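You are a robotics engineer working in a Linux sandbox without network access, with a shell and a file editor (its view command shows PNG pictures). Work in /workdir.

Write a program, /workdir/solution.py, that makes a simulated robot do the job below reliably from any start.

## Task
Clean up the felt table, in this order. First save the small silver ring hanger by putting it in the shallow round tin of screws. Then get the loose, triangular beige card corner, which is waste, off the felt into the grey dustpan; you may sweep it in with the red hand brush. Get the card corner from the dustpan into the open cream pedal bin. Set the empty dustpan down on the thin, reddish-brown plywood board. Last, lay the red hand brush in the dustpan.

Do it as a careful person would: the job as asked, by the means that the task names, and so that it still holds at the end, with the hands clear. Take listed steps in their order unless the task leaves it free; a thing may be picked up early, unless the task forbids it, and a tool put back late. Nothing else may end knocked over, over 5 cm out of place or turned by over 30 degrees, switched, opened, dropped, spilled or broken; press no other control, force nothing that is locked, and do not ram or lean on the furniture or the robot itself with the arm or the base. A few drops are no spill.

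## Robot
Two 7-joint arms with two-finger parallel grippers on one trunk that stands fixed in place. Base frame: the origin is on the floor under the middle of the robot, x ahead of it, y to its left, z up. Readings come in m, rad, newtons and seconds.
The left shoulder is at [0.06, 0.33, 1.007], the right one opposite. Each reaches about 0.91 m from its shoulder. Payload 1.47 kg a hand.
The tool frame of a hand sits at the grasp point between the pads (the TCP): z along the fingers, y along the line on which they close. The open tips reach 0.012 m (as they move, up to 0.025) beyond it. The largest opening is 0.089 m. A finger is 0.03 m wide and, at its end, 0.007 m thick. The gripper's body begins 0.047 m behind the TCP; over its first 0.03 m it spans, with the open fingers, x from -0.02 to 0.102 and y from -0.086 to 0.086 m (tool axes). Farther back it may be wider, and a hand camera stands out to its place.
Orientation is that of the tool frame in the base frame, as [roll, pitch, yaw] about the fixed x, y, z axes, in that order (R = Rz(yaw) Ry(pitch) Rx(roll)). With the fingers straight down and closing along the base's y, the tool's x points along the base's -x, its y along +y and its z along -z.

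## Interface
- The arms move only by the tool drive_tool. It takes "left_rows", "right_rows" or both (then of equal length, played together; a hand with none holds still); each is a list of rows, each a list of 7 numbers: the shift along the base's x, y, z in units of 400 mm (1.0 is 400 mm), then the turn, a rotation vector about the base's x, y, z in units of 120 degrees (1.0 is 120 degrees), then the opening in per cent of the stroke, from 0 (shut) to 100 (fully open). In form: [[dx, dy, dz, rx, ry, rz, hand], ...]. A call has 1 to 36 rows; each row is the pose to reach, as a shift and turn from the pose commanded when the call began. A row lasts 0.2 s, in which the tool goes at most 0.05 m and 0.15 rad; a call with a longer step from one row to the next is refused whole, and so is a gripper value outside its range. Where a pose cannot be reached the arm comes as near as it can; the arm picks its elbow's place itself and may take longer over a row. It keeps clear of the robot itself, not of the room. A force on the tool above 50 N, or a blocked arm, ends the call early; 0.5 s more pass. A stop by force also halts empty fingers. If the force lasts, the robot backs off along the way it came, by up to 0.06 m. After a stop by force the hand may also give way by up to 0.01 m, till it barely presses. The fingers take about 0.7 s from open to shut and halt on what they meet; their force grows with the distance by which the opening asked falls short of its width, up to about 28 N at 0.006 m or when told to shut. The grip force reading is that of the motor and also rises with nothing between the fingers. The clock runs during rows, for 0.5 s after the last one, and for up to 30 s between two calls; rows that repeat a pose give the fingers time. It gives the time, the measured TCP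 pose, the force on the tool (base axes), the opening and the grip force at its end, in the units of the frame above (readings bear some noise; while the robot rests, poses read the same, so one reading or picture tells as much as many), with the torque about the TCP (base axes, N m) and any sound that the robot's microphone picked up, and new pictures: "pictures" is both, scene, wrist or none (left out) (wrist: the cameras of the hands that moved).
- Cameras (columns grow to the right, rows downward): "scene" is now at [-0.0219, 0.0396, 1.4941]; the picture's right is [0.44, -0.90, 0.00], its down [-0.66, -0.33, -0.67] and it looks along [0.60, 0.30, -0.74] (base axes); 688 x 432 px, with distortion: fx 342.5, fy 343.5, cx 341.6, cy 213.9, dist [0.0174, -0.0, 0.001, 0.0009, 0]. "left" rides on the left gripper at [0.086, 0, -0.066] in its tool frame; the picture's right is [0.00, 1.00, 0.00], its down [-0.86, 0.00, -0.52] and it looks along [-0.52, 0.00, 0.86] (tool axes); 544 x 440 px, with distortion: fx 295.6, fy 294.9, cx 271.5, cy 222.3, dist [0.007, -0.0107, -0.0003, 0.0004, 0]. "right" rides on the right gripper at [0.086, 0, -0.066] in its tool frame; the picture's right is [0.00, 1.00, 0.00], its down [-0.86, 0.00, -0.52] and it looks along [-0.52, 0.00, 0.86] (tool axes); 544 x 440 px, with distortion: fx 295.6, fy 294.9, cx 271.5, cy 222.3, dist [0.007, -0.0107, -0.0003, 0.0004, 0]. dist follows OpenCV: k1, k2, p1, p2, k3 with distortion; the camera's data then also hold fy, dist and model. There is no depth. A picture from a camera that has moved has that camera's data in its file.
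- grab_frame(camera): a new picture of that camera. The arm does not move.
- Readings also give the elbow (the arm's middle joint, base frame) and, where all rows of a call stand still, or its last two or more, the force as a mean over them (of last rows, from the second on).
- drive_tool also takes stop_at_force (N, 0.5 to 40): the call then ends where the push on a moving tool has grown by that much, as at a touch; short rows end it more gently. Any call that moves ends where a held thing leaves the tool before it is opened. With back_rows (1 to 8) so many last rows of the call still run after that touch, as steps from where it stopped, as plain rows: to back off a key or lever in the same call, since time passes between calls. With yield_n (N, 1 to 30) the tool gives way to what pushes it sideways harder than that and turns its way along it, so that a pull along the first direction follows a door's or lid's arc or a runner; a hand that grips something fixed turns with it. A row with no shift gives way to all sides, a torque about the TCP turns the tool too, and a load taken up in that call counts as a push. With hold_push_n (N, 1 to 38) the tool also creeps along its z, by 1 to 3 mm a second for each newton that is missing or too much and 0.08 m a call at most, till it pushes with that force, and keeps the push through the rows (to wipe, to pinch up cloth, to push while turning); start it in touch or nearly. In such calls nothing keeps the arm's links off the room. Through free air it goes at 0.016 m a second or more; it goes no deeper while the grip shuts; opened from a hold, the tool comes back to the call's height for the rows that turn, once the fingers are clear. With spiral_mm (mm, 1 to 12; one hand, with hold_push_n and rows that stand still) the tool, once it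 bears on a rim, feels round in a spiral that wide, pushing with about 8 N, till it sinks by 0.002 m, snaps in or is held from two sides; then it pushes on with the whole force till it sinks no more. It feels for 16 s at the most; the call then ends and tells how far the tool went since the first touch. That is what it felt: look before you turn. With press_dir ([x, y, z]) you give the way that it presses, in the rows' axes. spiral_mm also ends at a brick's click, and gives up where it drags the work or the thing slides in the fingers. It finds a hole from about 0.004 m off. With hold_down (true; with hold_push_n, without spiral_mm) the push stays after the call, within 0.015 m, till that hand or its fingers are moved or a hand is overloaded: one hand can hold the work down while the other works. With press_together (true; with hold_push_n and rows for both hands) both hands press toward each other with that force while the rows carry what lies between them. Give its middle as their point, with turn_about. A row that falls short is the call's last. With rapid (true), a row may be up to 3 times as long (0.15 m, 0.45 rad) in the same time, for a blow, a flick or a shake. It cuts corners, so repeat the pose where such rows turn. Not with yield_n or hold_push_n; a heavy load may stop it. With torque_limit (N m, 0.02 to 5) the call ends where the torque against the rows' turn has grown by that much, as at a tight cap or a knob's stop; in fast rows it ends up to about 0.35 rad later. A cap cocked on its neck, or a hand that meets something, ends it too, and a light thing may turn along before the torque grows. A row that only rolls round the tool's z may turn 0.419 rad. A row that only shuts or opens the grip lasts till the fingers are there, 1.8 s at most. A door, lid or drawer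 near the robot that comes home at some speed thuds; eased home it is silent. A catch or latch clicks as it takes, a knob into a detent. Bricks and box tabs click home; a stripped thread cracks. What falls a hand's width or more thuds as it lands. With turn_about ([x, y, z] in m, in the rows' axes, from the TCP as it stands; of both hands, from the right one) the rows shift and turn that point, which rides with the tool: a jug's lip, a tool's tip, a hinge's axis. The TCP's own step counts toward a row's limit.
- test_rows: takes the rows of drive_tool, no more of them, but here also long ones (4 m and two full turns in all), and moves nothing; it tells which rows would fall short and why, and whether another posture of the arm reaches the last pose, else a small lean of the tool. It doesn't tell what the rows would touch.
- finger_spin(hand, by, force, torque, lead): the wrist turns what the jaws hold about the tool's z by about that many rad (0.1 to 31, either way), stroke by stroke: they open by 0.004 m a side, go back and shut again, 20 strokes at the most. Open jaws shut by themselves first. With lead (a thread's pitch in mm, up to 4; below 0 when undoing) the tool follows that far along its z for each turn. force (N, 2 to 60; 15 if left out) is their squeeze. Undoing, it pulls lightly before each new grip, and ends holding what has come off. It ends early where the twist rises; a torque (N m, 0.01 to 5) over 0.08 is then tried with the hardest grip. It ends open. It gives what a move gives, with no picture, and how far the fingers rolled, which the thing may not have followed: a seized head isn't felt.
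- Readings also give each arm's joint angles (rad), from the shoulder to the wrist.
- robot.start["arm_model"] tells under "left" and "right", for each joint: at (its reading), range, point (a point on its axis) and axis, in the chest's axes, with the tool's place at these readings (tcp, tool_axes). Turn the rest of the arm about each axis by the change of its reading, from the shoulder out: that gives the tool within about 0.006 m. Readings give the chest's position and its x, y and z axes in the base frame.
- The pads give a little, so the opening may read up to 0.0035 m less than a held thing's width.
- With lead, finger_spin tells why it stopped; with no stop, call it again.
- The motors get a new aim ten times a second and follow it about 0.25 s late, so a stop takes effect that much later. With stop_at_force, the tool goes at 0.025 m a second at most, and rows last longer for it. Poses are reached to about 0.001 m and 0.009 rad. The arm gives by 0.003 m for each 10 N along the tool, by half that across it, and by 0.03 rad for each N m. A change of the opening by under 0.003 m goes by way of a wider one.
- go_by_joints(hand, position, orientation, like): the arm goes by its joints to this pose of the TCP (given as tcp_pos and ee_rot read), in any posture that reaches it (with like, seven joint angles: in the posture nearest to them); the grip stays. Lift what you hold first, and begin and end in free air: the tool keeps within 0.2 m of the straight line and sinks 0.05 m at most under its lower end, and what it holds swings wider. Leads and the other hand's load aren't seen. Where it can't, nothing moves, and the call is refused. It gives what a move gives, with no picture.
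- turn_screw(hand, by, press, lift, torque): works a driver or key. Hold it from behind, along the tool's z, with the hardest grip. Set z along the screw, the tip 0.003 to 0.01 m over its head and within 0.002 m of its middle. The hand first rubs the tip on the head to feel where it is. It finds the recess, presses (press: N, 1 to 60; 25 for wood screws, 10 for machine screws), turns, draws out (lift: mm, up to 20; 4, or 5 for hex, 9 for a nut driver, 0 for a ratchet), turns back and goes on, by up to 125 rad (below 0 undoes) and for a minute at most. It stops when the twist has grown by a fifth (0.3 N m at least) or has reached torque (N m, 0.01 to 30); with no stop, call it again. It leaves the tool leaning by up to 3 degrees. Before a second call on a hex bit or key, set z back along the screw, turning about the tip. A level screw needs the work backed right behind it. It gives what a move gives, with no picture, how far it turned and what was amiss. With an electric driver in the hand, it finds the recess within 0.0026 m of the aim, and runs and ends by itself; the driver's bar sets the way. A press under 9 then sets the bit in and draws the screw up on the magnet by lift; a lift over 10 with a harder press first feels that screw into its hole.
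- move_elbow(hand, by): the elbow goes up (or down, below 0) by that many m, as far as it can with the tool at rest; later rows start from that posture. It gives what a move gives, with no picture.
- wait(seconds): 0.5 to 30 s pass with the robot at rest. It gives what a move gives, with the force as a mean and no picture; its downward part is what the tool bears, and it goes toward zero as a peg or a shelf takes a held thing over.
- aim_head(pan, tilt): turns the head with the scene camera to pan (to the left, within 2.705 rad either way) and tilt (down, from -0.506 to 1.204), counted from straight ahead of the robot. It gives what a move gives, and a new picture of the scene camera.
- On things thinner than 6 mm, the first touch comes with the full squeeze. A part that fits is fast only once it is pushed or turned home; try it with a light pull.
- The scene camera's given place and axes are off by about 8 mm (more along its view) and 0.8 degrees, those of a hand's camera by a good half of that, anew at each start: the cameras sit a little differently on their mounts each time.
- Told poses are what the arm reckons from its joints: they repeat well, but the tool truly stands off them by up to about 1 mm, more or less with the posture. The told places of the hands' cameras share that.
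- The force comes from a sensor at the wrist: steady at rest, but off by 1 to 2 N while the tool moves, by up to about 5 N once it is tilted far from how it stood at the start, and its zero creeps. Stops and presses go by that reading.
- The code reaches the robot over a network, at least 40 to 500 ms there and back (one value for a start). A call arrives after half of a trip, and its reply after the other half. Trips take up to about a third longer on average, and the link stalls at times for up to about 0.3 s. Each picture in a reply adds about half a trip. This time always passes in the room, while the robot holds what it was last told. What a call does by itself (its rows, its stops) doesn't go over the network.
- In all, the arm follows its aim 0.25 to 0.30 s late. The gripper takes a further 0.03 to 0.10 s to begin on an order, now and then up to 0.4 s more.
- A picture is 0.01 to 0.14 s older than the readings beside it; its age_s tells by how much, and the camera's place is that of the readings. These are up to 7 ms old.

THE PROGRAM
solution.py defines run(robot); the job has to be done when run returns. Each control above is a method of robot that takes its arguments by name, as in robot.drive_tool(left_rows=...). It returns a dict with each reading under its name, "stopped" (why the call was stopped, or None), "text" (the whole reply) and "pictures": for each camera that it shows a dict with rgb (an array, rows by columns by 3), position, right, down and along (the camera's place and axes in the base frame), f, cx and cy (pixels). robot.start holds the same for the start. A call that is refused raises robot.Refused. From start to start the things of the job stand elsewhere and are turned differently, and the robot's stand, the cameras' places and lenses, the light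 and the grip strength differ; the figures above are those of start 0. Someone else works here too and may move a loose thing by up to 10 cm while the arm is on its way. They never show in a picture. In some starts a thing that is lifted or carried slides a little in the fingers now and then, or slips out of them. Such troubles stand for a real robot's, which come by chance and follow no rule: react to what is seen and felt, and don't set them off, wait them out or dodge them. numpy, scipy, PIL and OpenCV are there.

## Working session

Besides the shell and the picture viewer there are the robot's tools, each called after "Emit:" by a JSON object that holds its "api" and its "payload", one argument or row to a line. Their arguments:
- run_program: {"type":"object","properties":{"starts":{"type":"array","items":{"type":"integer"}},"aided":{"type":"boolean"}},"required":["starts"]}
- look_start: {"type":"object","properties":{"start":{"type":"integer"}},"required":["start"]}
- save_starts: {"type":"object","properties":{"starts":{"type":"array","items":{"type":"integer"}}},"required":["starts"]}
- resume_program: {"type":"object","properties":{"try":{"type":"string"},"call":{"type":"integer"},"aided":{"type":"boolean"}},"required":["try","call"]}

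Start 0 reads:
time: 0.0
left_tcp_pos: [0.2717, 0.169, 1.3357]
left_ee_rot: [-3.142, -0.002, 3.138]
left_wrist_force: [0.0, 0.0, 0.0]
left_moment: [0.0, 0.0, 0.0]
left_gripper_width: 0.0889
left_gripper_force: 0.0
left_joint angles: [0.874, -0.258, -0.141, 1.129, -0.047, 2.269, -2.438]
left_elbow: [0.05, 0.354, 1.3039]
right_tcp_pos: [0.3128, -0.0684, 1.3361]
right_ee_rot: [3.14, 0.0, -3.136]
right_wrist_force: [0.0, 0.0, 0.0]
right_moment: [0.0, 0.0, 0.0]
right_gripper_width: 0.0889
right_gripper_force: 0.0
right_joint angles: [0.757, 0.145, 0.059, 0.661, -0.01, 2.334, -2.337]
right_elbow: [0.1259, -0.263, 1.2889]
chest position: [0.0001, -0.0, 1.0069]
chest axes: [[1.0, -0.0002, 0.0], [0.0002, 1.0, 0.0], [0.0, 0.0, 1.0]]
head pan, tilt: [0.459, 0.833]
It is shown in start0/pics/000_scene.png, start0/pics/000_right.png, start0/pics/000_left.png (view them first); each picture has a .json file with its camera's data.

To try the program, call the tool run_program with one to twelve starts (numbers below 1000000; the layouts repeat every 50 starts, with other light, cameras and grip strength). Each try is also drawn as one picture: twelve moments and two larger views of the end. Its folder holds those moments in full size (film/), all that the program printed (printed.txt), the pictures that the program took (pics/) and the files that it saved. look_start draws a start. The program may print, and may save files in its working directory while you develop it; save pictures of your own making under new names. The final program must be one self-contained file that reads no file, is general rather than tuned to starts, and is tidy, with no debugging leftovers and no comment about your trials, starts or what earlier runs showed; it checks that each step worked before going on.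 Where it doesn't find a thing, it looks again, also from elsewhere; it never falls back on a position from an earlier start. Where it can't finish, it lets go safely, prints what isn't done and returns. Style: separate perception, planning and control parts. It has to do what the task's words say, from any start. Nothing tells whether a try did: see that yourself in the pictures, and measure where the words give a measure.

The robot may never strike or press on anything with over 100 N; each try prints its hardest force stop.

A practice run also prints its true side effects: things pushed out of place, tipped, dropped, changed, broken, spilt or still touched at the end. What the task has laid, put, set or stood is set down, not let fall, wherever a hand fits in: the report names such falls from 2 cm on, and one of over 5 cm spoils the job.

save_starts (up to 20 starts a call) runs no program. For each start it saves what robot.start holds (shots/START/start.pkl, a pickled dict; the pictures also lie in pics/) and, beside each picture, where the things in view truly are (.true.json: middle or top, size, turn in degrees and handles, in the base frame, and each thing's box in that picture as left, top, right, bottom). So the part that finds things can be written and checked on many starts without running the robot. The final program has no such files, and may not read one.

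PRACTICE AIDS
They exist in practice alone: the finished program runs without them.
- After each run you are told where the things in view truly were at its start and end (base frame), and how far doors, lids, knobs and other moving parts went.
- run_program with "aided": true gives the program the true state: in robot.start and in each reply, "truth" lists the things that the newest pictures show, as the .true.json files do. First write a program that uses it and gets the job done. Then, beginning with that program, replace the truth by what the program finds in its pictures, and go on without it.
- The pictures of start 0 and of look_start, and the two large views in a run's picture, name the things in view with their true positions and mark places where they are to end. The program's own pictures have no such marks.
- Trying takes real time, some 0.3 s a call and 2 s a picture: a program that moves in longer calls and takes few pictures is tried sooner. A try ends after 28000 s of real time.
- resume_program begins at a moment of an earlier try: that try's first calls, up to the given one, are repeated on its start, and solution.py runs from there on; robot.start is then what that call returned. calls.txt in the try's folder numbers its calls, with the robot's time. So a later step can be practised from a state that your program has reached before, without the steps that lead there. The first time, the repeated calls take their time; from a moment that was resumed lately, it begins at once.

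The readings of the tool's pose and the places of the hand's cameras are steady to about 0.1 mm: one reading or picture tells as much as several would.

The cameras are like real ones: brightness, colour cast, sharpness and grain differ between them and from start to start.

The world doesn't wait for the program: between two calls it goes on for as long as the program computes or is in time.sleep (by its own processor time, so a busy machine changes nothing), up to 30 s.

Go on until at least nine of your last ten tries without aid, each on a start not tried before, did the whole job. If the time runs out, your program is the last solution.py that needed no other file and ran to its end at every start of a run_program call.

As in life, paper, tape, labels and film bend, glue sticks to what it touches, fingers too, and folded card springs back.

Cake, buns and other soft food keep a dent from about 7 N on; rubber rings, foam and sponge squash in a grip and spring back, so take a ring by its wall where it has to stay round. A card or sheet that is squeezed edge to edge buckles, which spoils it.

```bash
cd /workdir; ls -laR . | head -50; cat start0/pics/*.json; nproc; free -g; python3 -c "import cv2, scipy, numpy; print(cv2.__version__, scipy.__version__, numpy.__version__)"; pip list 2>/dev/null
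```

```text
.:
total 16
drwxr-xr-x  4 agent agent 4096 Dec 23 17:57 .
drwxr-xr-x 22 root  root  4096 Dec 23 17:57 ..
drwxr-xr-x  2 agent agent 4096 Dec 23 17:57 pics
drwxr-xr-x  3 agent agent 4096 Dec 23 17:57 start0

./pics:
total 8
drwxr-xr-x 2 agent agent 4096 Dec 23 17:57 .
drwxr-xr-x 4 agent agent 4096 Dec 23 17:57 ..

./start0:
total 12
drwxr-xr-x 3 agent agent 4096 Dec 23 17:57 .
drwxr-xr-x 4 agent agent 4096 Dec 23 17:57 ..
drwxr-xr-x 2 agent agent 4096 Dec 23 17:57 pics

./start0/pics:
total 1188
drwxr-xr-x 2 agent agent   4096 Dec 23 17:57 .
drwxr-xr-x 3 agent agent   4096 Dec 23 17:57 ..
-rw-r--r-- 1 agent agent    274 Jan  1  1970 000_left.json
-rw-r--r-- 1 agent agent 387282 Jan  1  1970 000_left.png
-rw-r--r-- 1 agent agent    273 Jan  1  1970 000_right.json
-rw-r--r-- 1 agent agent 331214 Jan  1  1970 000_right.png
-rw-r--r-- 1 agent agent    273 Jan  1  1970 000_scene.json
-rw-r--r-- 1 agent agent 473893 Jan  1  1970 000_scene.png
{"position": [0.1857, 0.1697, 1.4021], "right": [0.004, 1.0, -0.0002], "down": [0.8565, -0.0033, 0.5161], "along": [0.5161, -0.0022, -0.8565], "f": 295.6, "cx": 271.5, "cy": 222.3, "fy": 294.9, "dist": [0.007, -0.0107, -0.0003, 0.0004, 0], "model": "radial", "age_s": 0.044}{"position": [0.2258, -0.0685, 1.4025], "right": [-0.0046, 1.0, 0.0018], "down": [0.8552, 0.0031, 0.5183], "along": [0.5183, 0.0039, -0.8552], "f": 295.6, "cx": 271.5, "cy": 222.3, "fy": 294.9, "dist": [0.007, -0.0107, -0.0003, 0.0004, 0], "model": "radial", "age_s": 0.03}{"position": [-0.0219, 0.0396, 1.4941], "right": [0.4432, -0.8964, 0.0], "down": [-0.6626, -0.3276, -0.6735], "along": [0.6038, 0.2985, -0.7392], "f": 342.5, "cx": 341.6, "cy": 213.9, "fy": 343.5, "dist": [0.0174, -0.0, 0.001, 0.0009, 0], "model": "radial", "age_s": 0.018}2
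               total        used        free      shared  buff/cache   available
Mem:               3           0           3           0           0           3
Swap:              0           0           0
4.12.0 1.16.1 2.3.5
```

View /workdir/start0/pics/000_scene.png

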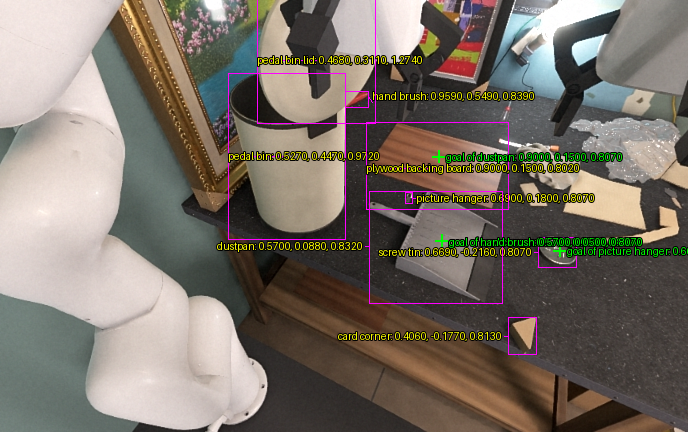

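View /workdir/start0/pics/000_right.png

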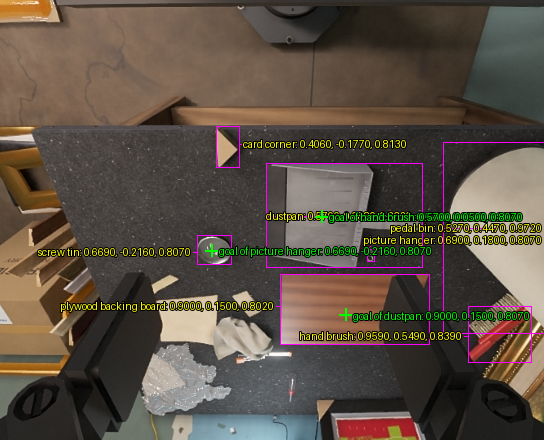

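View /workdir/start0/pics/000_left.png

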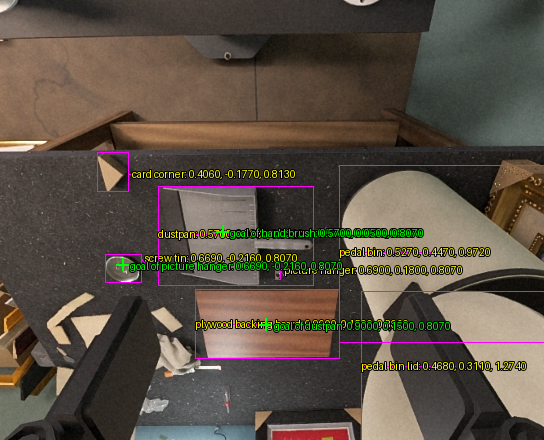

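Emit:
{"api": "save_starts", "payload": {
  "starts": [0,1,2,3,4,5,6,7,8,9,10,11,12,13,14,15,16,17,18,19]
}}

```text
shots/0: start.pkl, pics/000_scene.true.json, pics/000_right.true.json, pics/000_left.true.json
shots/1: start.pkl, pics/000_scene.true.json, pics/000_right.true.json, pics/000_left.true.json
shots/2: start.pkl, pics/000_scene.true.json, pics/000_right.true.json, pics/000_left.true.json
shots/3: start.pkl, pics/000_scene.true.json, pics/000_right.true.json, pics/000_left.true.json
shots/4: start.pkl, pics/000_scene.true.json, pics/000_right.true.json, pics/000_left.true.json
shots/5: start.pkl, pics/000_scene.true.json, pics/000_right.true.json, pics/000_left.true.json
shots/6: start.pkl, pics/000_scene.true.json, pics/000_right.true.json, pics/000_left.true.json
shots/7: start.pkl, pics/000_scene.true.json, pics/000_right.true.json, pics/000_left.true.json
shots/8: start.pkl, pics/000_scene.true.json, pics/000_right.true.json, pics/000_left.true.json
shots/9: start.pkl, pics/000_scene.true.json, pics/000_right.true.json, pics/000_left.true.json
shots/10: start.pkl, pics/000_scene.true.json, pics/000_right.true.json, pics/000_left.true.json
shots/11: start.pkl, pics/000_scene.true.json, pics/000_right.true.json, pics/000_left.true.json
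shots/12: start.pkl, pics/000_scene.true.json, pics/000_right.true.json, pics/000_left.true.json
shots/13: start.pkl, pics/000_scene.true.json, pics/000_right.true.json, pics/000_left.true.json
shots/14: start.pkl, pics/000_scene.true.json, pics/000_right.true.json, pics/000_left.true.json
shots/15: start.pkl, pics/000_scene.true.json, pics/000_right.true.json, pics/000_left.true.json
shots/16: start.pkl, pics/000_scene.true.json, pics/000_right.true.json, pics/000_left.true.json
shots/17: start.pkl, pics/000_scene.true.json, pics/000_right.true.json, pics/000_left.true.json
shots/18: start.pkl, pics/000_scene.true.json, pics/000_right.true.json, pics/000_left.true.json
shots/19: start.pkl, pics/000_scene.true.json, pics/000_right.true.json, pics/000_left.true.json
```

```bash
cd /workdir; ls shots/0 shots/0/pics; cat shots/0/pics/*.true.json; python3 -c "
import pickle
d=pickle.load(open('shots/0/start.pkl','rb'))
for k,v in d.items():
    if k=='pictures':
        for c,p in v.items(): print(c,{a:(b if a!='rgb' else b.shape) for a,b in p.items()})
    else: print(k,':',v)
"
```

```text
shots/0:
pics
start.pkl

shots/0/pics:
000_left.json
000_left.png
000_left.true.json
000_right.json
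000_right.png
000_right.true.json
000_scene.json
000_scene.png
000_scene.true.json
{"time_s": 0.0, "things": [{"name": "picture hanger", "centre": [0.69, 0.18, 0.807], "size": [0.033, 0.017, 0.016], "yaw": 0.0, "tilt": 2, "foot_top_z": [0.798, 0.815], "box": [275, 266, 280, 279]}, {"name": "screw tin", "centre": [0.669, -0.216, 0.807], "size": [0.084, 0.081, 0.014], "yaw": 58.0, "tilt": 0, "foot_top_z": [0.8, 0.814], "box": [105, 254, 141, 282]}, {"name": "card corner", "centre": [0.406, -0.177, 0.813], "size": [0.054, 0.054, 0.027], "yaw": -137.0, "tilt": 0, "foot_top_z": [0.8, 0.827], "box": [97, 152, 128, 191]}, {"name": "dustpan", "centre": [0.57, 0.088, 0.832], "size": [0.343, 0.245, 0.064], "yaw": -90.0, "tilt": 0, "foot_top_z": [0.8, 0.864], "handles": [[0.57, 0.206, 0.849]], "box": [158, 186, 313, 285]}, {"name": "pedal bin", "centre": [0.527, 0.447, 0.972], "size": [0.25, 0.25, 0.345], "yaw": 156.0, "tilt": 0, "foot_top_z": [0.8, 1.145], "box": [339, 165, 549, 342]}, {"name": "plywood backing board", "centre": [0.9, 0.15, 0.802], "size": [0.39, 0.29, 0.004], "yaw": -90.0, "tilt": 0, "foot_top_z": [0.8, 0.804], "box": [195, 289, 339, 358]}, {"name": "hand brush", "centre": [0.959, 0.549, 0.839], "size": [0.284, 0.036, 0.078], "yaw": 154.0, "tilt": 0, "foot_top_z": [0.8, 0.878], "handles": [[1.035, 0.512, 0.863]]}, {"name": "pedal bin lid", "centre": [0.468, 0.311, 1.274], "handles": [[0.469, 0.314, 1.41]], "moves": "turns", "axis": [0.92, -0.4, 0.0], "pivot": [0.477, 0.332, 1.149], "now": 94.0, "shut_open": [0.0, 94.0], "box": [361, 291, 549, 447]}]}{"time_s": 0.0, "things": [{"name": "picture hanger", "centre": [0.69, 0.18, 0.807], "size": [0.033, 0.017, 0.016], "yaw": 0.0, "tilt": 2, "foot_top_z": [0.798, 0.815], "box": [367, 249, 374, 261]}, {"name": "screw tin",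 "centre": [0.669, -0.216, 0.807], "size": [0.084, 0.081, 0.014], "yaw": 58.0, "tilt": 0, "foot_top_z": [0.8, 0.814], "box": [197, 235, 231, 264]}, {"name": "card corner", "centre": [0.406, -0.177, 0.813], "size": [0.054, 0.054, 0.027], "yaw": -137.0, "tilt": 0, "foot_top_z": [0.8, 0.827], "box": [216, 126, 239, 167]}, {"name": "dustpan", "centre": [0.57, 0.088, 0.832], "size": [0.343, 0.245, 0.064], "yaw": -90.0, "tilt": 0, "foot_top_z": [0.8, 0.864], "handles": [[0.57, 0.206, 0.849]], "box": [266, 163, 422, 267]}, {"name": "pedal bin", "centre": [0.527, 0.447, 0.972], "size": [0.25, 0.25, 0.345], "yaw": 156.0, "tilt": 0, "foot_top_z": [0.8, 1.145], "box": [443, 142, 549, 333]}, {"name": "plywood backing board", "centre": [0.9, 0.15, 0.802], "size": [0.39, 0.29, 0.004], "yaw": -90.0, "tilt": 0, "foot_top_z": [0.8, 0.804], "box": [280, 274, 429, 344]}, {"name": "hand brush", "centre": [0.959, 0.549, 0.839], "size": [0.284, 0.036, 0.078], "yaw": 154.0, "tilt": 0, "foot_top_z": [0.8, 0.878], "handles": [[1.035, 0.512, 0.863]], "box": [468, 306, 531, 362]}, {"name": "pedal bin lid", "centre": [0.468, 0.311, 1.274], "handles": [[0.469, 0.314, 1.41]], "moves": "turns", "axis": [0.92, -0.4, 0.0], "pivot": [0.477, 0.332, 1.149], "now": 94.0, "shut_open": [0.0, 94.0]}]}{"time_s": 0.0, "things": [{"name": "picture hanger", "centre": [0.69, 0.18, 0.807], "size": [0.033, 0.017, 0.016], "yaw": 0.0, "tilt": 2, "foot_top_z": [0.798, 0.815], "box": [405, 192, 412, 203]}, {"name": "screw tin", "centre": [0.669, -0.216, 0.807], "size": [0.084, 0.081, 0.014], "yaw": 58.0, "tilt": 0, "foot_top_z": [0.8, 0.814], "box": [538, 237, 576, 267]}, {"name": "card corner", "centre": [0.406, -0.177, 0.813], "size": [0.054, 0.054, 0.027], "yaw": -137.0, "tilt": 0, "foot_top_z": [0.8, 0.827], "box": [508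, 317, 536, 354]}, {"name": "dustpan", "centre": [0.57, 0.088, 0.832], "size": [0.343, 0.245, 0.064], "yaw": -90.0, "tilt": 0, "foot_top_z": [0.8, 0.864], "handles": [[0.57, 0.206, 0.849]], "box": [369, 191, 502, 303]}, {"name": "pedal bin", "centre": [0.527, 0.447, 0.972], "size": [0.25, 0.25, 0.345], "yaw": 156.0, "tilt": 0, "foot_top_z": [0.8, 1.145], "box": [228, 73, 345, 239]}, {"name": "plywood backing board", "centre": [0.9, 0.15, 0.802], "size": [0.39, 0.29, 0.004], "yaw": -90.0, "tilt": 0, "foot_top_z": [0.8, 0.804], "box": [366, 122, 508, 209]}, {"name": "hand brush", "centre": [0.959, 0.549, 0.839], "size": [0.284, 0.036, 0.078], "yaw": 154.0, "tilt": 0, "foot_top_z": [0.8, 0.878], "handles": [[1.035, 0.512, 0.863]], "box": [345, 91, 368, 107]}, {"name": "pedal bin lid", "centre": [0.468, 0.311, 1.274], "handles": [[0.469, 0.314, 1.41]], "moves": "turns", "axis": [0.92, -0.4, 0.0], "pivot": [0.477, 0.332, 1.149], "now": 94.0, "shut_open": [0.0, 94.0], "box": [257, -5, 375, 123]}]}stopped : None
text : time: 0.0
left_tcp_pos: [0.2717, 0.169, 1.3357]
left_ee_rot: [-3.142, -0.002, 3.138]
left_wrist_force: [0.0, 0.0, 0.0]
left_moment: [0.0, 0.0, 0.0]
left_gripper_width: 0.0889
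left_gripper_force: 0.0
left_joint angles: [0.874, -0.258, -0.141, 1.129, -0.047, 2.269, -2.438]
left_elbow: [0.05, 0.354, 1.3039]
right_tcp_pos: [0.3128, -0.0684, 1.3361]
right_ee_rot: [3.14, 0.0, -3.136]
right_wrist_force: [0.0, 0.0, 0.0]
right_moment: [0.0, 0.0, 0.0]
right_gripper_width: 0.0889
right_gripper_force: 0.0
right_joint angles: [0.757, 0.145, 0.059, 0.661, -0.01, 2.334, -2.337]
right_elbow: [0.1259, -0.263, 1.2889]
chest position: [0.0001, -0.0, 1.0069]
chest axes: [[1.0, -0.0002, 0.0], [0.0002, 1.0, 0.0], [0.0, 0.0, 1.0]]
head pan, tilt: [0.459, 0.833]
time : 0.0
left_tcp_pos : [0.2717, 0.169, 1.3357]
left_ee_rot : [-3.142, -0.002, 3.138]
left_wrist_force : [0.0, 0.0, 0.0]
left_moment : [0.0, 0.0, 0.0]
left_gripper_width : 0.0889
left_gripper_force : 0.0
left_joint angles : [0.874, -0.258, -0.141, 1.129, -0.047, 2.269, -2.438]
left_elbow : [0.05, 0.354, 1.3039]
right_tcp_pos : [0.3128, -0.0684, 1.3361]
right_ee_rot : [3.14, 0.0, -3.136]
right_wrist_force : [0.0, 0.0, 0.0]
right_moment : [0.0, 0.0, 0.0]
right_gripper_width : 0.0889
right_gripper_force : 0.0
right_joint angles : [0.757, 0.145, 0.059, 0.661, -0.01, 2.334, -2.337]
right_elbow : [0.1259, -0.263, 1.2889]
chest position : [0.0001, -0.0, 1.0069]
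chest axes : [[1.0, -0.0002, 0.0], [0.0002, 1.0, 0.0], [0.0, 0.0, 1.0]]
head pan, tilt : [0.459, 0.833]
scene {'position': array([-0.0219,  0.0396,  1.4941]), 'right': array([ 0.4432, -0.8964,  0.    ]), 'down': array([-0.6626, -0.3276, -0.6735]), 'along': array([ 0.6038,  0.2985, -0.7392]), 'f': 342.5, 'cx': 341.6, 'cy': 213.9, 'fy': 343.5, 'dist': array([ 0.0174, -0.    ,  0.001 ,  0.0009,  0.    ]), 'model': 'radial', 'age_s': 0.018, 'rgb': (432, 688, 3)}
right {'position': array([ 0.2258, -0.0685,  1.4025]), 'right': array([-0.0046,  1.    ,  0.0018]), 'down': array([0.8552, 0.0031, 0.5183]), 'along': array([ 0.5183,  0.0039, -0.8552]), 'f': 295.6, 'cx': 271.5, 'cy': 222.3, 'fy': 294.9, 'dist': array([ 0.007 , -0.0107, -0.0003,  0.0004,  0.    ]), 'model': 'radial', 'age_s': 0.03, 'rgb': (440, 544, 3)}
left {'position': array([0.1857, 0.1697, 1.4021]), 'right': array([ 4.e-03,  1.e+00, -2.e-04]), 'down': array([ 0.8565, -0.0033,  0.5161]), 'along': array([ 0.5161, -0.0022, -0.8565]), 'f': 295.6, 'cx': 271.5, 'cy': 222.3, 'fy': 294.9, 'dist': array([ 0.007 , -0.0107, -0.0003,  0.0004,  0.    ]), 'model': 'radial', 'age_s': 0.044, 'rgb': (440, 544, 3)}
arm_model : {'left': {'at': [0.87354, -0.25901, -0.14155, 1.1301, -0.04643, 2.26893, -2.43857], 'range': [[-3.05433, 3.05433], [-2.02458, 2.05949], [-3.05433, 3.05433], [-0.05236, 3.15905], [-3.05433, 3.05433], [-1.65806, 3.10669], [-3.05433, 3.05433]], 'point': [[0.06, 0.33, 0.0], [0.06, 0.33, 0.0], [0.0118, 0.3875, 0.2832], [0.0498, 0.3538, 0.2965], [0.2142, 0.2182, 0.5757], [0.2142, 0.2182, 0.5757], [0.2718, 0.1689, 0.4786]], 'axis': [[0.0, 0.0, -1.0], [0.7666, 0.6421, 0.0], [0.1644, -0.1963, -0.9667], [0.6715, 0.7402, -0.0361], [-0.5834, 0.4979, -0.6417], [0.6496, 0.7603, -0.0006], [0.0015, -0.0005, 1.0]], 'slides':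 [False, False, False, False, False, False, False], 'tcp': [0.2716, 0.169, 0.3288], 'tool_axes': [[-1.0, 0.0039, 0.0015], [0.0039, 1.0, 0.0005], [-0.0015, 0.0005, -1.0]]}, 'right': {'at': [0.758, 0.14399, 0.05986, 0.66165, -0.01012, 2.33385, -2.33612], 'range': [[-3.05433, 3.05433], [-2.02458, 2.05949], [-3.05433, 3.05433], [-0.05236, 3.15905], [-3.05433, 3.05433], [-1.65806, 3.10669], [-3.05433, 3.05433]], 'point': [[0.06, -0.33, 0.0], [0.06, -0.33, 0.0], [0.0905, -0.3011, 0.29], [0.126, -0.2631, 0.2824], [0.2601, -0.1239, 0.5756], [0.2601, -0.1239, 0.5756], [0.3126, -0.0686, 0.4788]], 'axis': [[0.0, 0.0, 1.0], [-0.6875, 0.7262, 0.0], [0.1042, 0.0987, 0.9896], [-0.7293, 0.6842, 0.0086], [0.4977, 0.5218, 0.6928], [-0.7245, 0.6893, 0.0012], [0.0007, 0.0025, -1.0]], 'slides': [False, False, False, False, False, False, False], 'tcp': [0.3127, -0.0682, 0.329], 'tool_axes': [[-1.0, -0.0048, -0.0007], [-0.0048, 1.0, 0.0025], [0.0007, 0.0025, -1.0]]}}
```

Emit:
{"api": "save_starts", "payload": {
  "starts": [20,21,22,23,24,25,26,27,28,29,30,31,32,33,34,35,36,37,38,39]
}}

```text
shots/20: start.pkl, pics/000_scene.true.json, pics/000_right.true.json, pics/000_left.true.json
shots/21: start.pkl, pics/000_scene.true.json, pics/000_right.true.json, pics/000_left.true.json
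shots/22: start.pkl, pics/000_scene.true.json, pics/000_right.true.json, pics/000_left.true.json
shots/23: start.pkl, pics/000_scene.true.json, pics/000_right.true.json, pics/000_left.true.json
shots/24: start.pkl, pics/000_scene.true.json, pics/000_right.true.json, pics/000_left.true.json
shots/25: start.pkl, pics/000_scene.true.json, pics/000_right.true.json, pics/000_left.true.json
shots/26: start.pkl, pics/000_scene.true.json, pics/000_right.true.json, pics/000_left.true.json
shots/27: start.pkl, pics/000_scene.true.json, pics/000_right.true.json, pics/000_left.true.json
shots/28: start.pkl, pics/000_scene.true.json, pics/000_right.true.json, pics/000_left.true.json
shots/29: start.pkl, pics/000_scene.true.json, pics/000_right.true.json, pics/000_left.true.json
shots/30: start.pkl, pics/000_scene.true.json, pics/000_right.true.json, pics/000_left.true.json
shots/31: start.pkl, pics/000_scene.true.json, pics/000_right.true.json, pics/000_left.true.json
shots/32: start.pkl, pics/000_scene.true.json, pics/000_right.true.json, pics/000_left.true.json
shots/33: start.pkl, pics/000_scene.true.json, pics/000_right.true.json, pics/000_left.true.json
shots/34: start.pkl, pics/000_scene.true.json, pics/000_right.true.json, pics/000_left.true.json
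shots/35: start.pkl, pics/000_scene.true.json, pics/000_right.true.json, pics/000_left.true.json
shots/36: start.pkl, pics/000_scene.true.json, pics/000_right.true.json, pics/000_left.true.json
shots/37: start.pkl, pics/000_scene.true.json, pics/000_right.true.json, pics/000_left.true.json
shots/38: start.pkl, pics/000_scene.true.json, pics/000_right.true.json, pics/000_left.true.json
shots/39: start.pkl, pics/000_scene.true.json, pics/000_right.true.json, pics/000_left.true.json
```

```bash
cd /workdir; mkdir -p dev view; cat > dev/summ.py <<'E'
import pickle,json,glob,os
import numpy as np
for s in sorted(int(os.path.basename(p)) for p in glob.glob('shots/*')):
    d=pickle.load(open(f'shots/{s}/start.pkl','rb'))
    T={}
    for c in ('scene','left','right'):
        for t in json.load(open(f'shots/{s}/pics/000_{c}.true.json'))['things']: T[t['name']]=t
    print('==',s,'L',d['left_tcp_pos'],'R',d['right_tcp_pos'],'chest',d['chest position'],'head',d['head pan, tilt'])
    for n in sorted(T):
        t=T[n]; print('   ',n[:14].ljust(14),t['centre'],t.get('size',''),t.get('yaw',''),t.get('tilt',''),t.get('foot_top_z',''),t.get('handles',''),t.get('now',''))
E
python3 dev/summ.py | head -185
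```

```text
== 0 L [0.2717, 0.169, 1.3357] R [0.3128, -0.0684, 1.3361] chest [0.0001, -0.0, 1.0069] head [0.459, 0.833]
    card corner    [0.406, -0.177, 0.813] [0.054, 0.054, 0.027] -137.0 0 [0.8, 0.827]  
    dustpan        [0.57, 0.088, 0.832] [0.343, 0.245, 0.064] -90.0 0 [0.8, 0.864] [[0.57, 0.206, 0.849]] 
    hand brush     [0.959, 0.549, 0.839] [0.284, 0.036, 0.078] 154.0 0 [0.8, 0.878] [[1.035, 0.512, 0.863]] 
    pedal bin      [0.527, 0.447, 0.972] [0.25, 0.25, 0.345] 156.0 0 [0.8, 1.145]  
    pedal bin lid  [0.468, 0.311, 1.274]     [[0.469, 0.314, 1.41]] 94.0
    picture hanger [0.69, 0.18, 0.807] [0.033, 0.017, 0.016] 0.0 2 [0.798, 0.815]  
    plywood backin [0.9, 0.15, 0.802] [0.39, 0.29, 0.004] -90.0 0 [0.8, 0.804]  
    screw tin      [0.669, -0.216, 0.807] [0.084, 0.081, 0.014] 58.0 0 [0.8, 0.814]  
== 1 L [0.2237, 0.2298, 1.3359] R [0.3274, -0.3309, 1.2291] chest [-0.0002, -0.0001, 1.0068] head [0.696, 0.815]
    card corner    [0.43, -0.116, 0.813] [0.054, 0.054, 0.027] -42.0 0 [0.8, 0.827]  
    dustpan        [0.37, 0.288, 0.832] [0.343, 0.245, 0.064] -90.0 0 [0.8, 0.864] [[0.37, 0.407, 0.849]] 
    hand brush     [0.822, 0.647, 0.839] [0.284, 0.036, 0.078] -7.0 0 [0.8, 0.878] [[0.738, 0.657, 0.863]] 
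    pedal bin      [0.332, 0.667, 0.972] [0.25, 0.25, 0.345] -108.0 0 [0.8, 1.145]  
    picture hanger [0.489, 0.38, 0.807] [0.033, 0.017, 0.016] 0.0 2 [0.798, 0.815]  
    plywood backin [0.7, 0.35, 0.802] [0.39, 0.29, 0.004] -90.0 0 [0.8, 0.804]  
    screw tin      [0.467, 0.003, 0.807] [0.084, 0.081, 0.014] -64.0 0 [0.8, 0.814]  
== 2 L [0.2224, 0.2304, 1.336] R [0.3271, -0.3295, 1.2298] chest [0.0001, 0.0001, 1.0072] head [0.435, 0.888]
    card corner    [0.402, -0.036, 0.813] [0.054, 0.054, 0.027] -11.0 0 [0.8, 0.827]  
    dustpan        [0.37, 0.187, 0.832] [0.343, 0.245, 0.064] -90.0 0 [0.8, 0.864] [[0.37, 0.306, 0.849]] 
    hand brush     [0.807, 0.664, 0.839] [0.284, 0.036, 0.078] -167.0 0 [0.8, 0.878] [[0.89, 0.684, 0.863]] 
    pedal bin      [0.34, 0.51, 0.972] [0.25, 0.25, 0.345] 0.0 0 [0.8, 1.145]  
    pedal bin lid  [0.34, 0.658, 1.274]     [[0.34, 0.655, 1.41]] 94.0
    picture hanger [0.489, 0.28, 0.807] [0.033, 0.017, 0.016] 0.0 2 [0.798, 0.815]  
    plywood backin [0.744, 0.359, 0.802] [0.39, 0.29, 0.004] 106.0 0 [0.8, 0.804]  
    screw tin      [0.471, -0.146, 0.807] [0.084, 0.081, 0.014] 110.0 0 [0.8, 0.814]  
== 3 L [0.1844, 0.2621, 1.3357] R [0.3268, -0.3294, 1.229] chest [0.0001, 0.0, 1.0069] head [0.459, 0.86]
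    card corner    [0.412, 0.019, 0.813] [0.054, 0.054, 0.027] 85.0 0 [0.8, 0.827]  
    dustpan        [0.37, 0.288, 0.832] [0.343, 0.245, 0.064] -90.0 0 [0.8, 0.864] [[0.37, 0.407, 0.849]] 
    hand brush     [0.901, 0.652, 0.839] [0.284, 0.036, 0.078] -162.0 0 [0.8, 0.878] [[0.981, 0.679, 0.863]] 
    pedal bin      [0.325, 0.646, 0.972] [0.25, 0.25, 0.345] -97.0 0 [0.8, 1.145]  
    picture hanger [0.489, 0.38, 0.807] [0.033, 0.017, 0.016] 0.0 2 [0.798, 0.815]  
    plywood backin [0.857, 0.391, 0.802] [0.39, 0.29, 0.004] 0.0 0 [0.8, 0.804]  
    screw tin      [0.533, 0.0, 0.807] [0.084, 0.081, 0.014] 172.0 0 [0.8, 0.814]  
== 4 L [0.2388, 0.2132, 1.3359] R [0.3273, -0.3298, 1.2293] chest [0.0002, -0.0001, 1.0069] head [0.41, 0.843]
    card corner    [0.364, -0.362, 0.813] [0.054, 0.054, 0.027] -99.0 0 [0.8, 0.827]  
    dustpan        [0.37, 0.188, 0.832] [0.343, 0.245, 0.064] -90.0 0 [0.8, 0.864] [[0.37, 0.307, 0.849]] 
    hand brush     [0.69, 0.554, 0.839] [0.284, 0.036, 0.078] -10.0 0 [0.8, 0.878] [[0.607, 0.569, 0.863]] 
    pedal bin      [0.35, 0.583, 0.972] [0.25, 0.25, 0.345] -102.0 0 [0.8, 1.145]  
    pedal bin lid  [0.495, 0.554, 1.274]     [[0.492, 0.554, 1.41]] 94.0
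    picture hanger [0.489, 0.28, 0.807] [0.033, 0.017, 0.016] 0.0 2 [0.798, 0.815]  
    plywood backin [0.775, 0.266, 0.802] [0.39, 0.29, 0.004] -6.0 0 [0.8, 0.804]  
    screw tin      [0.564, -0.029, 0.807] [0.084, 0.081, 0.014] -84.0 0 [0.8, 0.814]  
== 5 L [0.2275, 0.2262, 1.3607] R [0.3267, -0.3303, 1.2292] chest [0.0001, 0.0001, 1.0071] head [0.588, 0.942]
    card corner    [0.268, -0.184, 0.813] [0.054, 0.054, 0.027] -147.0 0 [0.8, 0.827]  
    dustpan        [0.37, 0.188, 0.832] [0.343, 0.245, 0.064] -90.0 0 [0.8, 0.864] [[0.37, 0.307, 0.849]] 
    hand brush     [0.58, 0.583, 0.839] [0.284, 0.036, 0.078] 117.0 0 [0.8, 0.878] [[0.618, 0.507, 0.863]] 
    pedal bin      [0.323, 0.579, 0.973] [0.25, 0.25, 0.345] -172.0 0 [0.8, 1.147]  
    pedal bin lid  [0.343, 0.43, 1.274]     [[0.343, 0.432, 1.41]] 94.0
    picture hanger [0.489, 0.28, 0.807] [0.033, 0.017, 0.016] 0.0 2 [0.798, 0.815]  
    plywood backin [0.7, 0.25, 0.802] [0.39, 0.29, 0.004] -90.0 0 [0.8, 0.804]  
    screw tin      [0.557, -0.078, 0.807] [0.084, 0.081, 0.014] -140.0 0 [0.8, 0.814]  
== 6 L [0.1913, 0.2568, 1.3358] R [0.3272, -0.3302, 1.229] chest [-0.0, -0.0, 1.0069] head [0.721, 0.904]
    card corner    [0.351, -0.064, 0.813] [0.054, 0.054, 0.027] 1.0 0 [0.8, 0.827]  
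    dustpan        [0.37, 0.188, 0.832] [0.343, 0.245, 0.064] -90.0 0 [0.8, 0.864] [[0.37, 0.307, 0.849]] 
    hand brush     [0.602, 0.584, 0.839] [0.284, 0.036, 0.078] -57.0 0 [0.8, 0.878] [[0.555, 0.655, 0.863]] 
    pedal bin      [0.312, 0.54, 0.972] [0.25, 0.25, 0.345] -114.0 0 [0.8, 1.145]  
    pedal bin lid  [0.447, 0.48, 1.274]     [[0.445, 0.481, 1.41]] 94.0
    picture hanger [0.489, 0.28, 0.807] [0.033, 0.017, 0.016] 0.0 2 [0.798, 0.815]  
    plywood backin [0.7, 0.25, 0.802] [0.39, 0.29, 0.004] -90.0 0 [0.8, 0.804]  
    screw tin      [0.472, -0.054, 0.807] [0.084, 0.081, 0.014] -36.0 0 [0.8, 0.814]  
== 7 L [0.2149, 0.2386, 1.3359] R [0.327, -0.3304, 1.229] chest [-0.0001, 0.0001, 1.0069] head [0.592, 0.909]
    card corner    [0.328, -0.113, 0.813] [0.054, 0.054, 0.027] 40.0 0 [0.8, 0.827]  
    dustpan        [0.37, 0.238, 0.832] [0.343, 0.245, 0.064] -90.0 0 [0.8, 0.864] [[0.37, 0.357, 0.849]] 
    hand brush     [0.688, 0.638, 0.839] [0.284, 0.036, 0.078] -42.0 0 [0.8, 0.878] [[0.625, 0.694, 0.863]] 
    pedal bin      [0.351, 0.614, 0.972] [0.25, 0.25, 0.345] 168.0 0 [0.8, 1.145]  
    pedal bin lid  [0.32, 0.469, 1.274]     [[0.321, 0.472, 1.41]] 94.0
    picture hanger [0.489, 0.33, 0.807] [0.033, 0.017, 0.016] 0.0 2 [0.798, 0.815]  
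    plywood backin [0.733, 0.279, 0.802] [0.39, 0.29, 0.004] -174.0 0 [0.8, 0.804]  
    screw tin      [0.543, -0.078, 0.807] [0.084, 0.081, 0.014] -164.0 0 [0.8, 0.814]  
== 8 L [0.2161, 0.2363, 1.3359] R [0.3268, -0.3301, 1.2297] chest [0.0001, 0.0, 1.0071] head [0.485, 0.876]
    card corner    [0.389, -0.264, 0.813] [0.054, 0.054, 0.027] -59.0 0 [0.8, 0.827]  
    dustpan        [0.42, 0.138, 0.832] [0.343, 0.245, 0.064] -90.0 0 [0.8, 0.864] [[0.42, 0.257, 0.849]] 
    hand brush     [0.689, 0.647, 0.839] [0.284, 0.036, 0.078] 3.0 0 [0.8, 0.878] [[0.605, 0.642, 0.863]] 
    pedal bin      [0.363, 0.488, 0.972] [0.25, 0.25, 0.345] -97.0 0 [0.8, 1.145]  
    pedal bin lid  [0.51, 0.469, 1.274]     [[0.507, 0.469, 1.41]] 94.0
    picture hanger [0.539, 0.23, 0.807] [0.033, 0.017, 0.016] 0.0 2 [0.798, 0.815]  
    plywood backin [0.825, 0.294, 0.802] [0.39, 0.29, 0.004] 112.0 0 [0.8, 0.804]  
    screw tin      [0.52, -0.109, 0.807] [0.084, 0.081, 0.014] -123.0 0 [0.8, 0.814]  
== 9 L [0.327, 0.3298, 1.2291] R [0.2012, -0.2495, 1.3357] chest [-0.0002, -0.0, 1.0071] head [-0.466, 0.805]
    card corner    [0.221, -0.779, 0.813] [0.054, 0.054, 0.027] 97.0 0 [0.8, 0.827]  
    dustpan        [0.395, -0.553, 0.832] [0.343, 0.245, 0.064] -135.0 0 [0.8, 0.864] [[0.478, -0.469, 0.849]] 
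    pedal bin      [0.569, -0.251, 0.972] [0.25, 0.25, 0.345] 144.0 0 [0.8, 1.145]  
    pedal bin lid  [0.482, -0.37, 1.274]     [[0.483, -0.368, 1.41]] 94.0
    picture hanger [0.545, -0.572, 0.807] [0.033, 0.017, 0.016] -45.0 2 [0.798, 0.815]  
    plywood backin [0.728, -0.799, 0.802] [0.39, 0.29, 0.004] 130.0 0 [0.8, 0.804]  
    screw tin      [0.308, -0.901, 0.807] [0.084, 0.081, 0.014] 70.0 0 [0.8, 0.814]  
== 10 L [0.2106, 0.2419, 1.3356] R [0.3272, -0.3296, 1.2291] chest [0.0, -0.0002, 1.0071] head [0.592, 0.908]
    card corner    [0.229, -0.114, 0.813] [0.054, 0.054, 0.027] 127.0 0 [0.8, 0.827]  
    dustpan        [0.37, 0.188, 0.832] [0.343, 0.245, 0.064] -90.0 0 [0.8, 0.864] [[0.37, 0.307, 0.849]] 
    hand brush     [0.887, 0.589, 0.839] [0.284, 0.036, 0.078] -111.0 0 [0.8, 0.878] [[0.917, 0.668, 0.863]] 
    pedal bin      [0.336, 0.566, 0.972] [0.25, 0.25, 0.345] 161.0 0 [0.8, 1.145]  
    pedal bin lid  [0.288, 0.426, 1.274]     [[0.289, 0.429, 1.41]] 94.0
    picture hanger [0.489, 0.28, 0.807] [0.033, 0.017, 0.016] 0.0 2 [0.798, 0.815]  
    plywood backin [0.7, 0.25, 0.802] [0.39, 0.29, 0.004] -90.0 0 [0.8, 0.804]  
    screw tin      [0.443, -0.178, 0.807] [0.084, 0.081, 0.014] 177.0 0 [0.8, 0.814]  
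== 11 L [0.222, 0.2315, 1.3361] R [0.3269, -0.3303, 1.2298] chest [0.0001, -0.0, 1.007] head [0.431, 0.883]
    card corner    [0.304, -0.009, 0.813] [0.054, 0.054, 0.027] 136.0 0 [0.8, 0.827]  
    dustpan        [0.37, 0.238, 0.832] [0.343, 0.245, 0.064] -90.0 0 [0.8, 0.864] [[0.37, 0.357, 0.849]] 
    hand brush     [0.781, 0.62, 0.839] [0.284, 0.036, 0.078] -34.0 0 [0.8, 0.878] [[0.71, 0.667, 0.863]] 
    pedal bin      [0.364, 0.638, 0.972] [0.25, 0.25, 0.345] -9.0 0 [0.8, 1.145]  
    picture hanger [0.489, 0.33, 0.807] [0.033, 0.017, 0.016] 0.0 2 [0.798, 0.815]  
    plywood backin [0.7, 0.3, 0.802] [0.39, 0.29, 0.004] -90.0 0 [0.8, 0.804]  
    screw tin      [0.536, -0.042, 0.807] [0.084, 0.081, 0.014] -56.0 0 [0.8, 0.814]  
== 12 L [0.1872, 0.2605, 1.3355] R [0.3268, -0.3301, 1.2295] chest [-0.0001, -0.0001, 1.007] head [0.515, 0.834]
    card corner    [0.367, -0.136, 0.813] [0.054, 0.054, 0.027] 28.0 0 [0.8, 0.827]  
    dustpan        [0.37, 0.238, 0.832] [0.343, 0.245, 0.064] -90.0 0 [0.8, 0.864] [[0.37, 0.357, 0.849]] 
    hand brush     [0.719, 0.613, 0.839] [0.284, 0.036, 0.078] 2.0 0 [0.8, 0.878] [[0.635, 0.611, 0.863]] 
    pedal bin      [0.321, 0.584, 0.972] [0.25, 0.25, 0.345] -73.0 0 [0.8, 1.145]  
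    picture hanger [0.489, 0.33, 0.807] [0.033, 0.017, 0.016] 0.0 2 [0.798, 0.815]  
    plywood backin [0.7, 0.3, 0.802] [0.39, 0.29, 0.004] -90.0 0 [0.8, 0.804]  
    screw tin      [0.549, -0.031, 0.807] [0.084, 0.081, 0.014] -49.0 0 [0.8, 0.814]  
== 13 L [0.2159, 0.2376, 1.3362] R [0.3271, -0.3302, 1.2294] chest [0.0001, -0.0001, 1.007] head [0.604, 0.777]
    card corner    [0.305, -0.044, 0.813] [0.054, 0.054, 0.027] -38.0 0 [0.8, 0.827]  
    dustpan        [0.37, 0.187, 0.832] [0.343, 0.245, 0.064] -90.0 0 [0.8, 0.864] [[0.37, 0.306, 0.849]] 
    hand brush     [0.627, 0.49, 0.839] [0.284, 0.036, 0.078] -6.0 0 [0.8, 0.878] [[0.542, 0.499, 0.863]] 
    pedal bin      [0.34, 0.51, 0.972] [0.25, 0.25, 0.345] 0.0 0 [0.8, 1.145]  
    pedal bin lid  [0.34, 0.658, 1.274]     [[0.34, 0.655, 1.41]] 94.0
    picture hanger [0.489, 0.28, 0.807] [0.033, 0.017, 0.016] 0.0 2 [0.798, 0.815]  
    plywood backin [0.756, 0.259, 0.802] [0.39, 0.29, 0.004] 15.0 0 [0.8, 0.804]  
    screw tin      [0.555, -0.143, 0.807] [0.084, 0.081, 0.014] -58.0 0 [0.8, 0.814]  
== 14 L [0.2097, 0.2412, 1.3358] R [0.3271, -0.3297, 1.2295] chest [-0.0001, 0.0, 1.0071] head [0.562, 0.859]
    card corner    [0.401, -0.086, 0.813] [0.054, 0.054, 0.027] -57.0 0 [0.8, 0.827]  
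    dustpan        [0.37, 0.388, 0.832] [0.343, 0.245, 0.064] -90.0 0 [0.8, 0.864] [[0.37, 0.507, 0.849]] 
    hand brush     [0.82, 0.846, 0.839] [0.284, 0.036, 0.078] -155.0 0 [0.8, 0.878] [[0.897, 0.882, 0.863]] 
    pedal bin      [0.335, 0.726, 0.972] [0.25, 0.25, 0.345] -172.0 0 [0.8, 1.145]  
    pedal bin lid  [0.356, 0.58, 1.274]     [[0.356, 0.582, 1.41]] 94.0
    picture hanger [0.489, 0.48, 0.807] [0.033, 0.017, 0.016] 0.0 2 [0.798, 0.815]  
    plywood backin [0.773, 0.507, 0.802] [0.39, 0.29, 0.004] -106.0 0 [0.8, 0.804]  
    screw tin      [0.442, 0.097, 0.807] [0.084, 0.081, 0.014] -27.0 0 [0.8, 0.814]  
== 15 L [0.263, 0.1838, 1.3358] R [0.3147, -0.0577, 1.3351] chest [0.0, 0.0002, 1.0073] head [0.307, 0.651]
    card corner    [0.591, -0.409, 0.813] [0.054, 0.054, 0.027] -73.0 0 [0.8, 0.827]  
    dustpan        [0.57, 0.088, 0.832] [0.343, 0.245, 0.064] -90.0 0 [0.8, 0.864] [[0.57, 0.206, 0.849]] 
    hand brush     [0.809, 0.483, 0.839] [0.284, 0.036, 0.078] -139.0 0 [0.8, 0.878] [[0.873, 0.538, 0.863]] 
    pedal bin      [0.513, 0.468, 0.972] [0.25, 0.25, 0.345] 167.0 0 [0.8, 1.145]  
    pedal bin lid  [0.481, 0.323, 1.274]     [[0.482, 0.326, 1.41]] 94.0
    picture hanger [0.69, 0.18, 0.807] [0.033, 0.017, 0.016] 0.0 2 [0.798, 0.815]  
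    plywood backin [0.9, 0.15, 0.802] [0.39, 0.29, 0.004] -90.0 0 [0.8, 0.804]  
    screw tin      [0.713, -0.233, 0.807] [0.084, 0.081, 0.014] -109.0 0 [0.8, 0.814]  
== 16 L [0.2052, 0.246, 1.3362] R [0.3278, -0.3306, 1.2292] chest [0.0, 0.0, 1.007] head [0.602, 0.822]
    card corner    [0.406, -0.14, 0.813] [0.054, 0.054, 0.027] 14.0 0 [0.8, 0.827]  
    dustpan        [0.37, 0.188, 0.832] [0.343, 0.245, 0.064] -90.0 0 [0.8, 0.864] [[0.37, 0.307, 0.849]] 
    hand brush     [0.818, 0.587, 0.839] [0.284, 0.036, 0.078] -57.0 0 [0.8, 0.878] [[0.773, 0.659, 0.863]] 
    pedal bin      [0.398, 0.565, 0.972] [0.25, 0.25, 0.345] 78.0 0 [0.8, 1.145]  
    pedal bin lid  [0.253, 0.595, 1.274]     [[0.256, 0.594, 1.41]] 94.0
    picture hanger [0.489, 0.28, 0.807] [0.033, 0.017, 0.016] 0.0 2 [0.798, 0.815]  
    plywood backin [0.7, 0.25, 0.802] [0.39, 0.29, 0.004] -90.0 0 [0.8, 0.804]  
    screw tin      [0.509, -0.139, 0.807] [0.084, 0.081, 0.014] -85.0 0 [0.8, 0.814]  
== 17 L [0.2156, 0.2368, 1.3641] R [0.3269, -0.3299, 1.2293] chest [0.0001, 0.0, 1.0069] head [0.716, 0.866]
    card corner    [0.281, -0.125, 0.813] [0.054, 0.054, 0.027] 3.0 0 [0.8, 0.827]  
    dustpan        [0.37, 0.238, 0.832] [0.343, 0.245, 0.064] -90.0 0 [0.8, 0.864] [[0.37, 0.357, 0.849]] 
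    hand brush     [0.932, 0.649, 0.839] [0.284, 0.036, 0.078] 157.0 0 [0.8, 0.878] [[1.01, 0.615, 0.863]] 
    pedal bin      [0.367, 0.601, 0.972] [0.25, 0.25, 0.345] 165.0 0 [0.8, 1.145]  
    pedal bin lid  [0.328, 0.458, 1.274]     [[0.329, 0.461, 1.41]] 94.0
    picture hanger [0.489, 0.33, 0.807] [0.033, 0.017, 0.016] 0.0 2 [0.798, 0.815]  
    plywood backin [0.743, 0.344, 0.802] [0.39, 0.29, 0.004] 7.0 0 [0.8, 0.804]  
    screw tin      [0.445, -0.064, 0.807] [0.084, 0.081, 0.014] 167.0 0 [0.8, 0.814]  
== 18 L [0.176, 0.2675, 1.3362] R [0.3271, -0.3298, 1.2292] chest [-0.0, -0.0001, 1.0069] head [0.703, 0.834]
    card corner    [0.228, 0.114, 0.813] [0.054, 0.054, 0.027] -175.0 0 [0.8, 0.827]  
    dustpan        [0.37, 0.388, 0.832] [0.343, 0.245, 0.064] -90.0 0 [0.8, 0.864] [[0.37, 0.507, 0.849]] 
    pedal bin      [0.324, 0.745, 0.972] [0.25, 0.25, 0.345] 82.0 0 [0.8, 1.145]  
    picture hanger [0.489, 0.48, 0.807] [0.033, 0.017, 0.016] 0.0 2 [0.798, 0.815]  
    plywood backin [0.7, 0.45, 0.802] [0.39, 0.29, 0.004] -90.0 0 [0.8, 0.804]  
    screw tin      [0.537, 0.093, 0.807] [0.084, 0.081, 0.014] -169.0 0 [0.8, 0.814]  
== 19 L [0.1783, 0.2659, 1.336] R [0.3273, -0.3296, 1.2293] chest [-0.0, -0.0, 1.0072] head [0.653, 0.84]
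    card corner    [0.294, -0.045, 0.813] [0.054, 0.054, 0.027] -149.0 0 [0.8, 0.827]  
    dustpan        [0.42, 0.238, 0.832] [0.343, 0.245, 0.064] -90.0 0 [0.8, 0.864] [[0.42, 0.357, 0.849]] 
    hand brush     [0.682, 0.527, 0.839] [0.284, 0.036, 0.078] 179.0 0 [0.8, 0.878] [[0.766, 0.525, 0.863]] 
    pedal bin      [0.323, 0.633, 0.972] [0.25, 0.25, 0.345] 87.0 0 [0.8, 1.145]  
    pedal bin lid  [0.175, 0.641, 1.274]     [[0.178, 0.641, 1.41]] 94.0
    picture hanger [0.539, 0.33, 0.807] [0.033, 0.017, 0.016] 0.0 2 [0.798, 0.815]  
    plywood backin [0.75, 0.3, 0.802] [0.39, 0.29, 0.004] -90.0 0 [0.8, 0.804]  
    screw tin      [0.499, -0.002, 0.807] [0.084, 0.081, 0.014] 90.0 0 [0.8, 0.814]  
== 20 L [0.197, 0.2525, 1.3358] R [0.3272, -0.3299, 1.2297] chest [-0.0, 0.0001, 1.007] head [0.648, 0.948]
    card corner    [0.369, -0.226, 0.813] [0.054, 0.054, 0.027] -81.0 0 [0.8, 0.827]  
    dustpan        [0.37, 0.188, 0.832] [0.343, 0.245, 0.064] -90.0 0 [0.8, 0.864] [[0.37, 0.307, 0.849]] 
    hand brush     [0.673, 0.553, 0.839] [0.284, 0.036, 0.078] -167.0 0 [0.8, 0.878] [[0.756, 0.572, 0.863]] 
    pedal bin      [0.283, 0.567, 0.972] [0.25, 0.25, 0.345] 87.0 0 [0.8, 1.145]  
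    pedal bin lid  [0.135, 0.576, 1.274]     [[0.138, 0.576, 1.41]] 94.0
    picture hanger [0.489, 0.28, 0.807] [0.033, 0.017, 0.016] 0.0 2 [0.798, 0.815]  
    plywood backin [0.7, 0.25, 0.802] [0.39, 0.29, 0.004] -90.0 0 [0.8, 0.804]  
    screw tin      [0.541, -0.061, 0.807] [0.084, 0.081, 0.014] 125.0 0 [0.8, 0.814]  
== 21 L [0.2282, 0.2261, 1.3363] R [0.327, -0.3298, 1.2294] chest [0.0001, 0.0, 1.0068] head [0.531, 0.904]
    card corner    [0.24, -0.15, 0.813] [0.054, 0.054, 0.027] -143.0 0 [0.8, 0.827]  
    dustpan        [0.37, 0.138, 0.832] [0.343, 0.245, 0.064] -90.0 0 [0.8, 0.864] [[0.37, 0.257, 0.849]] 
```

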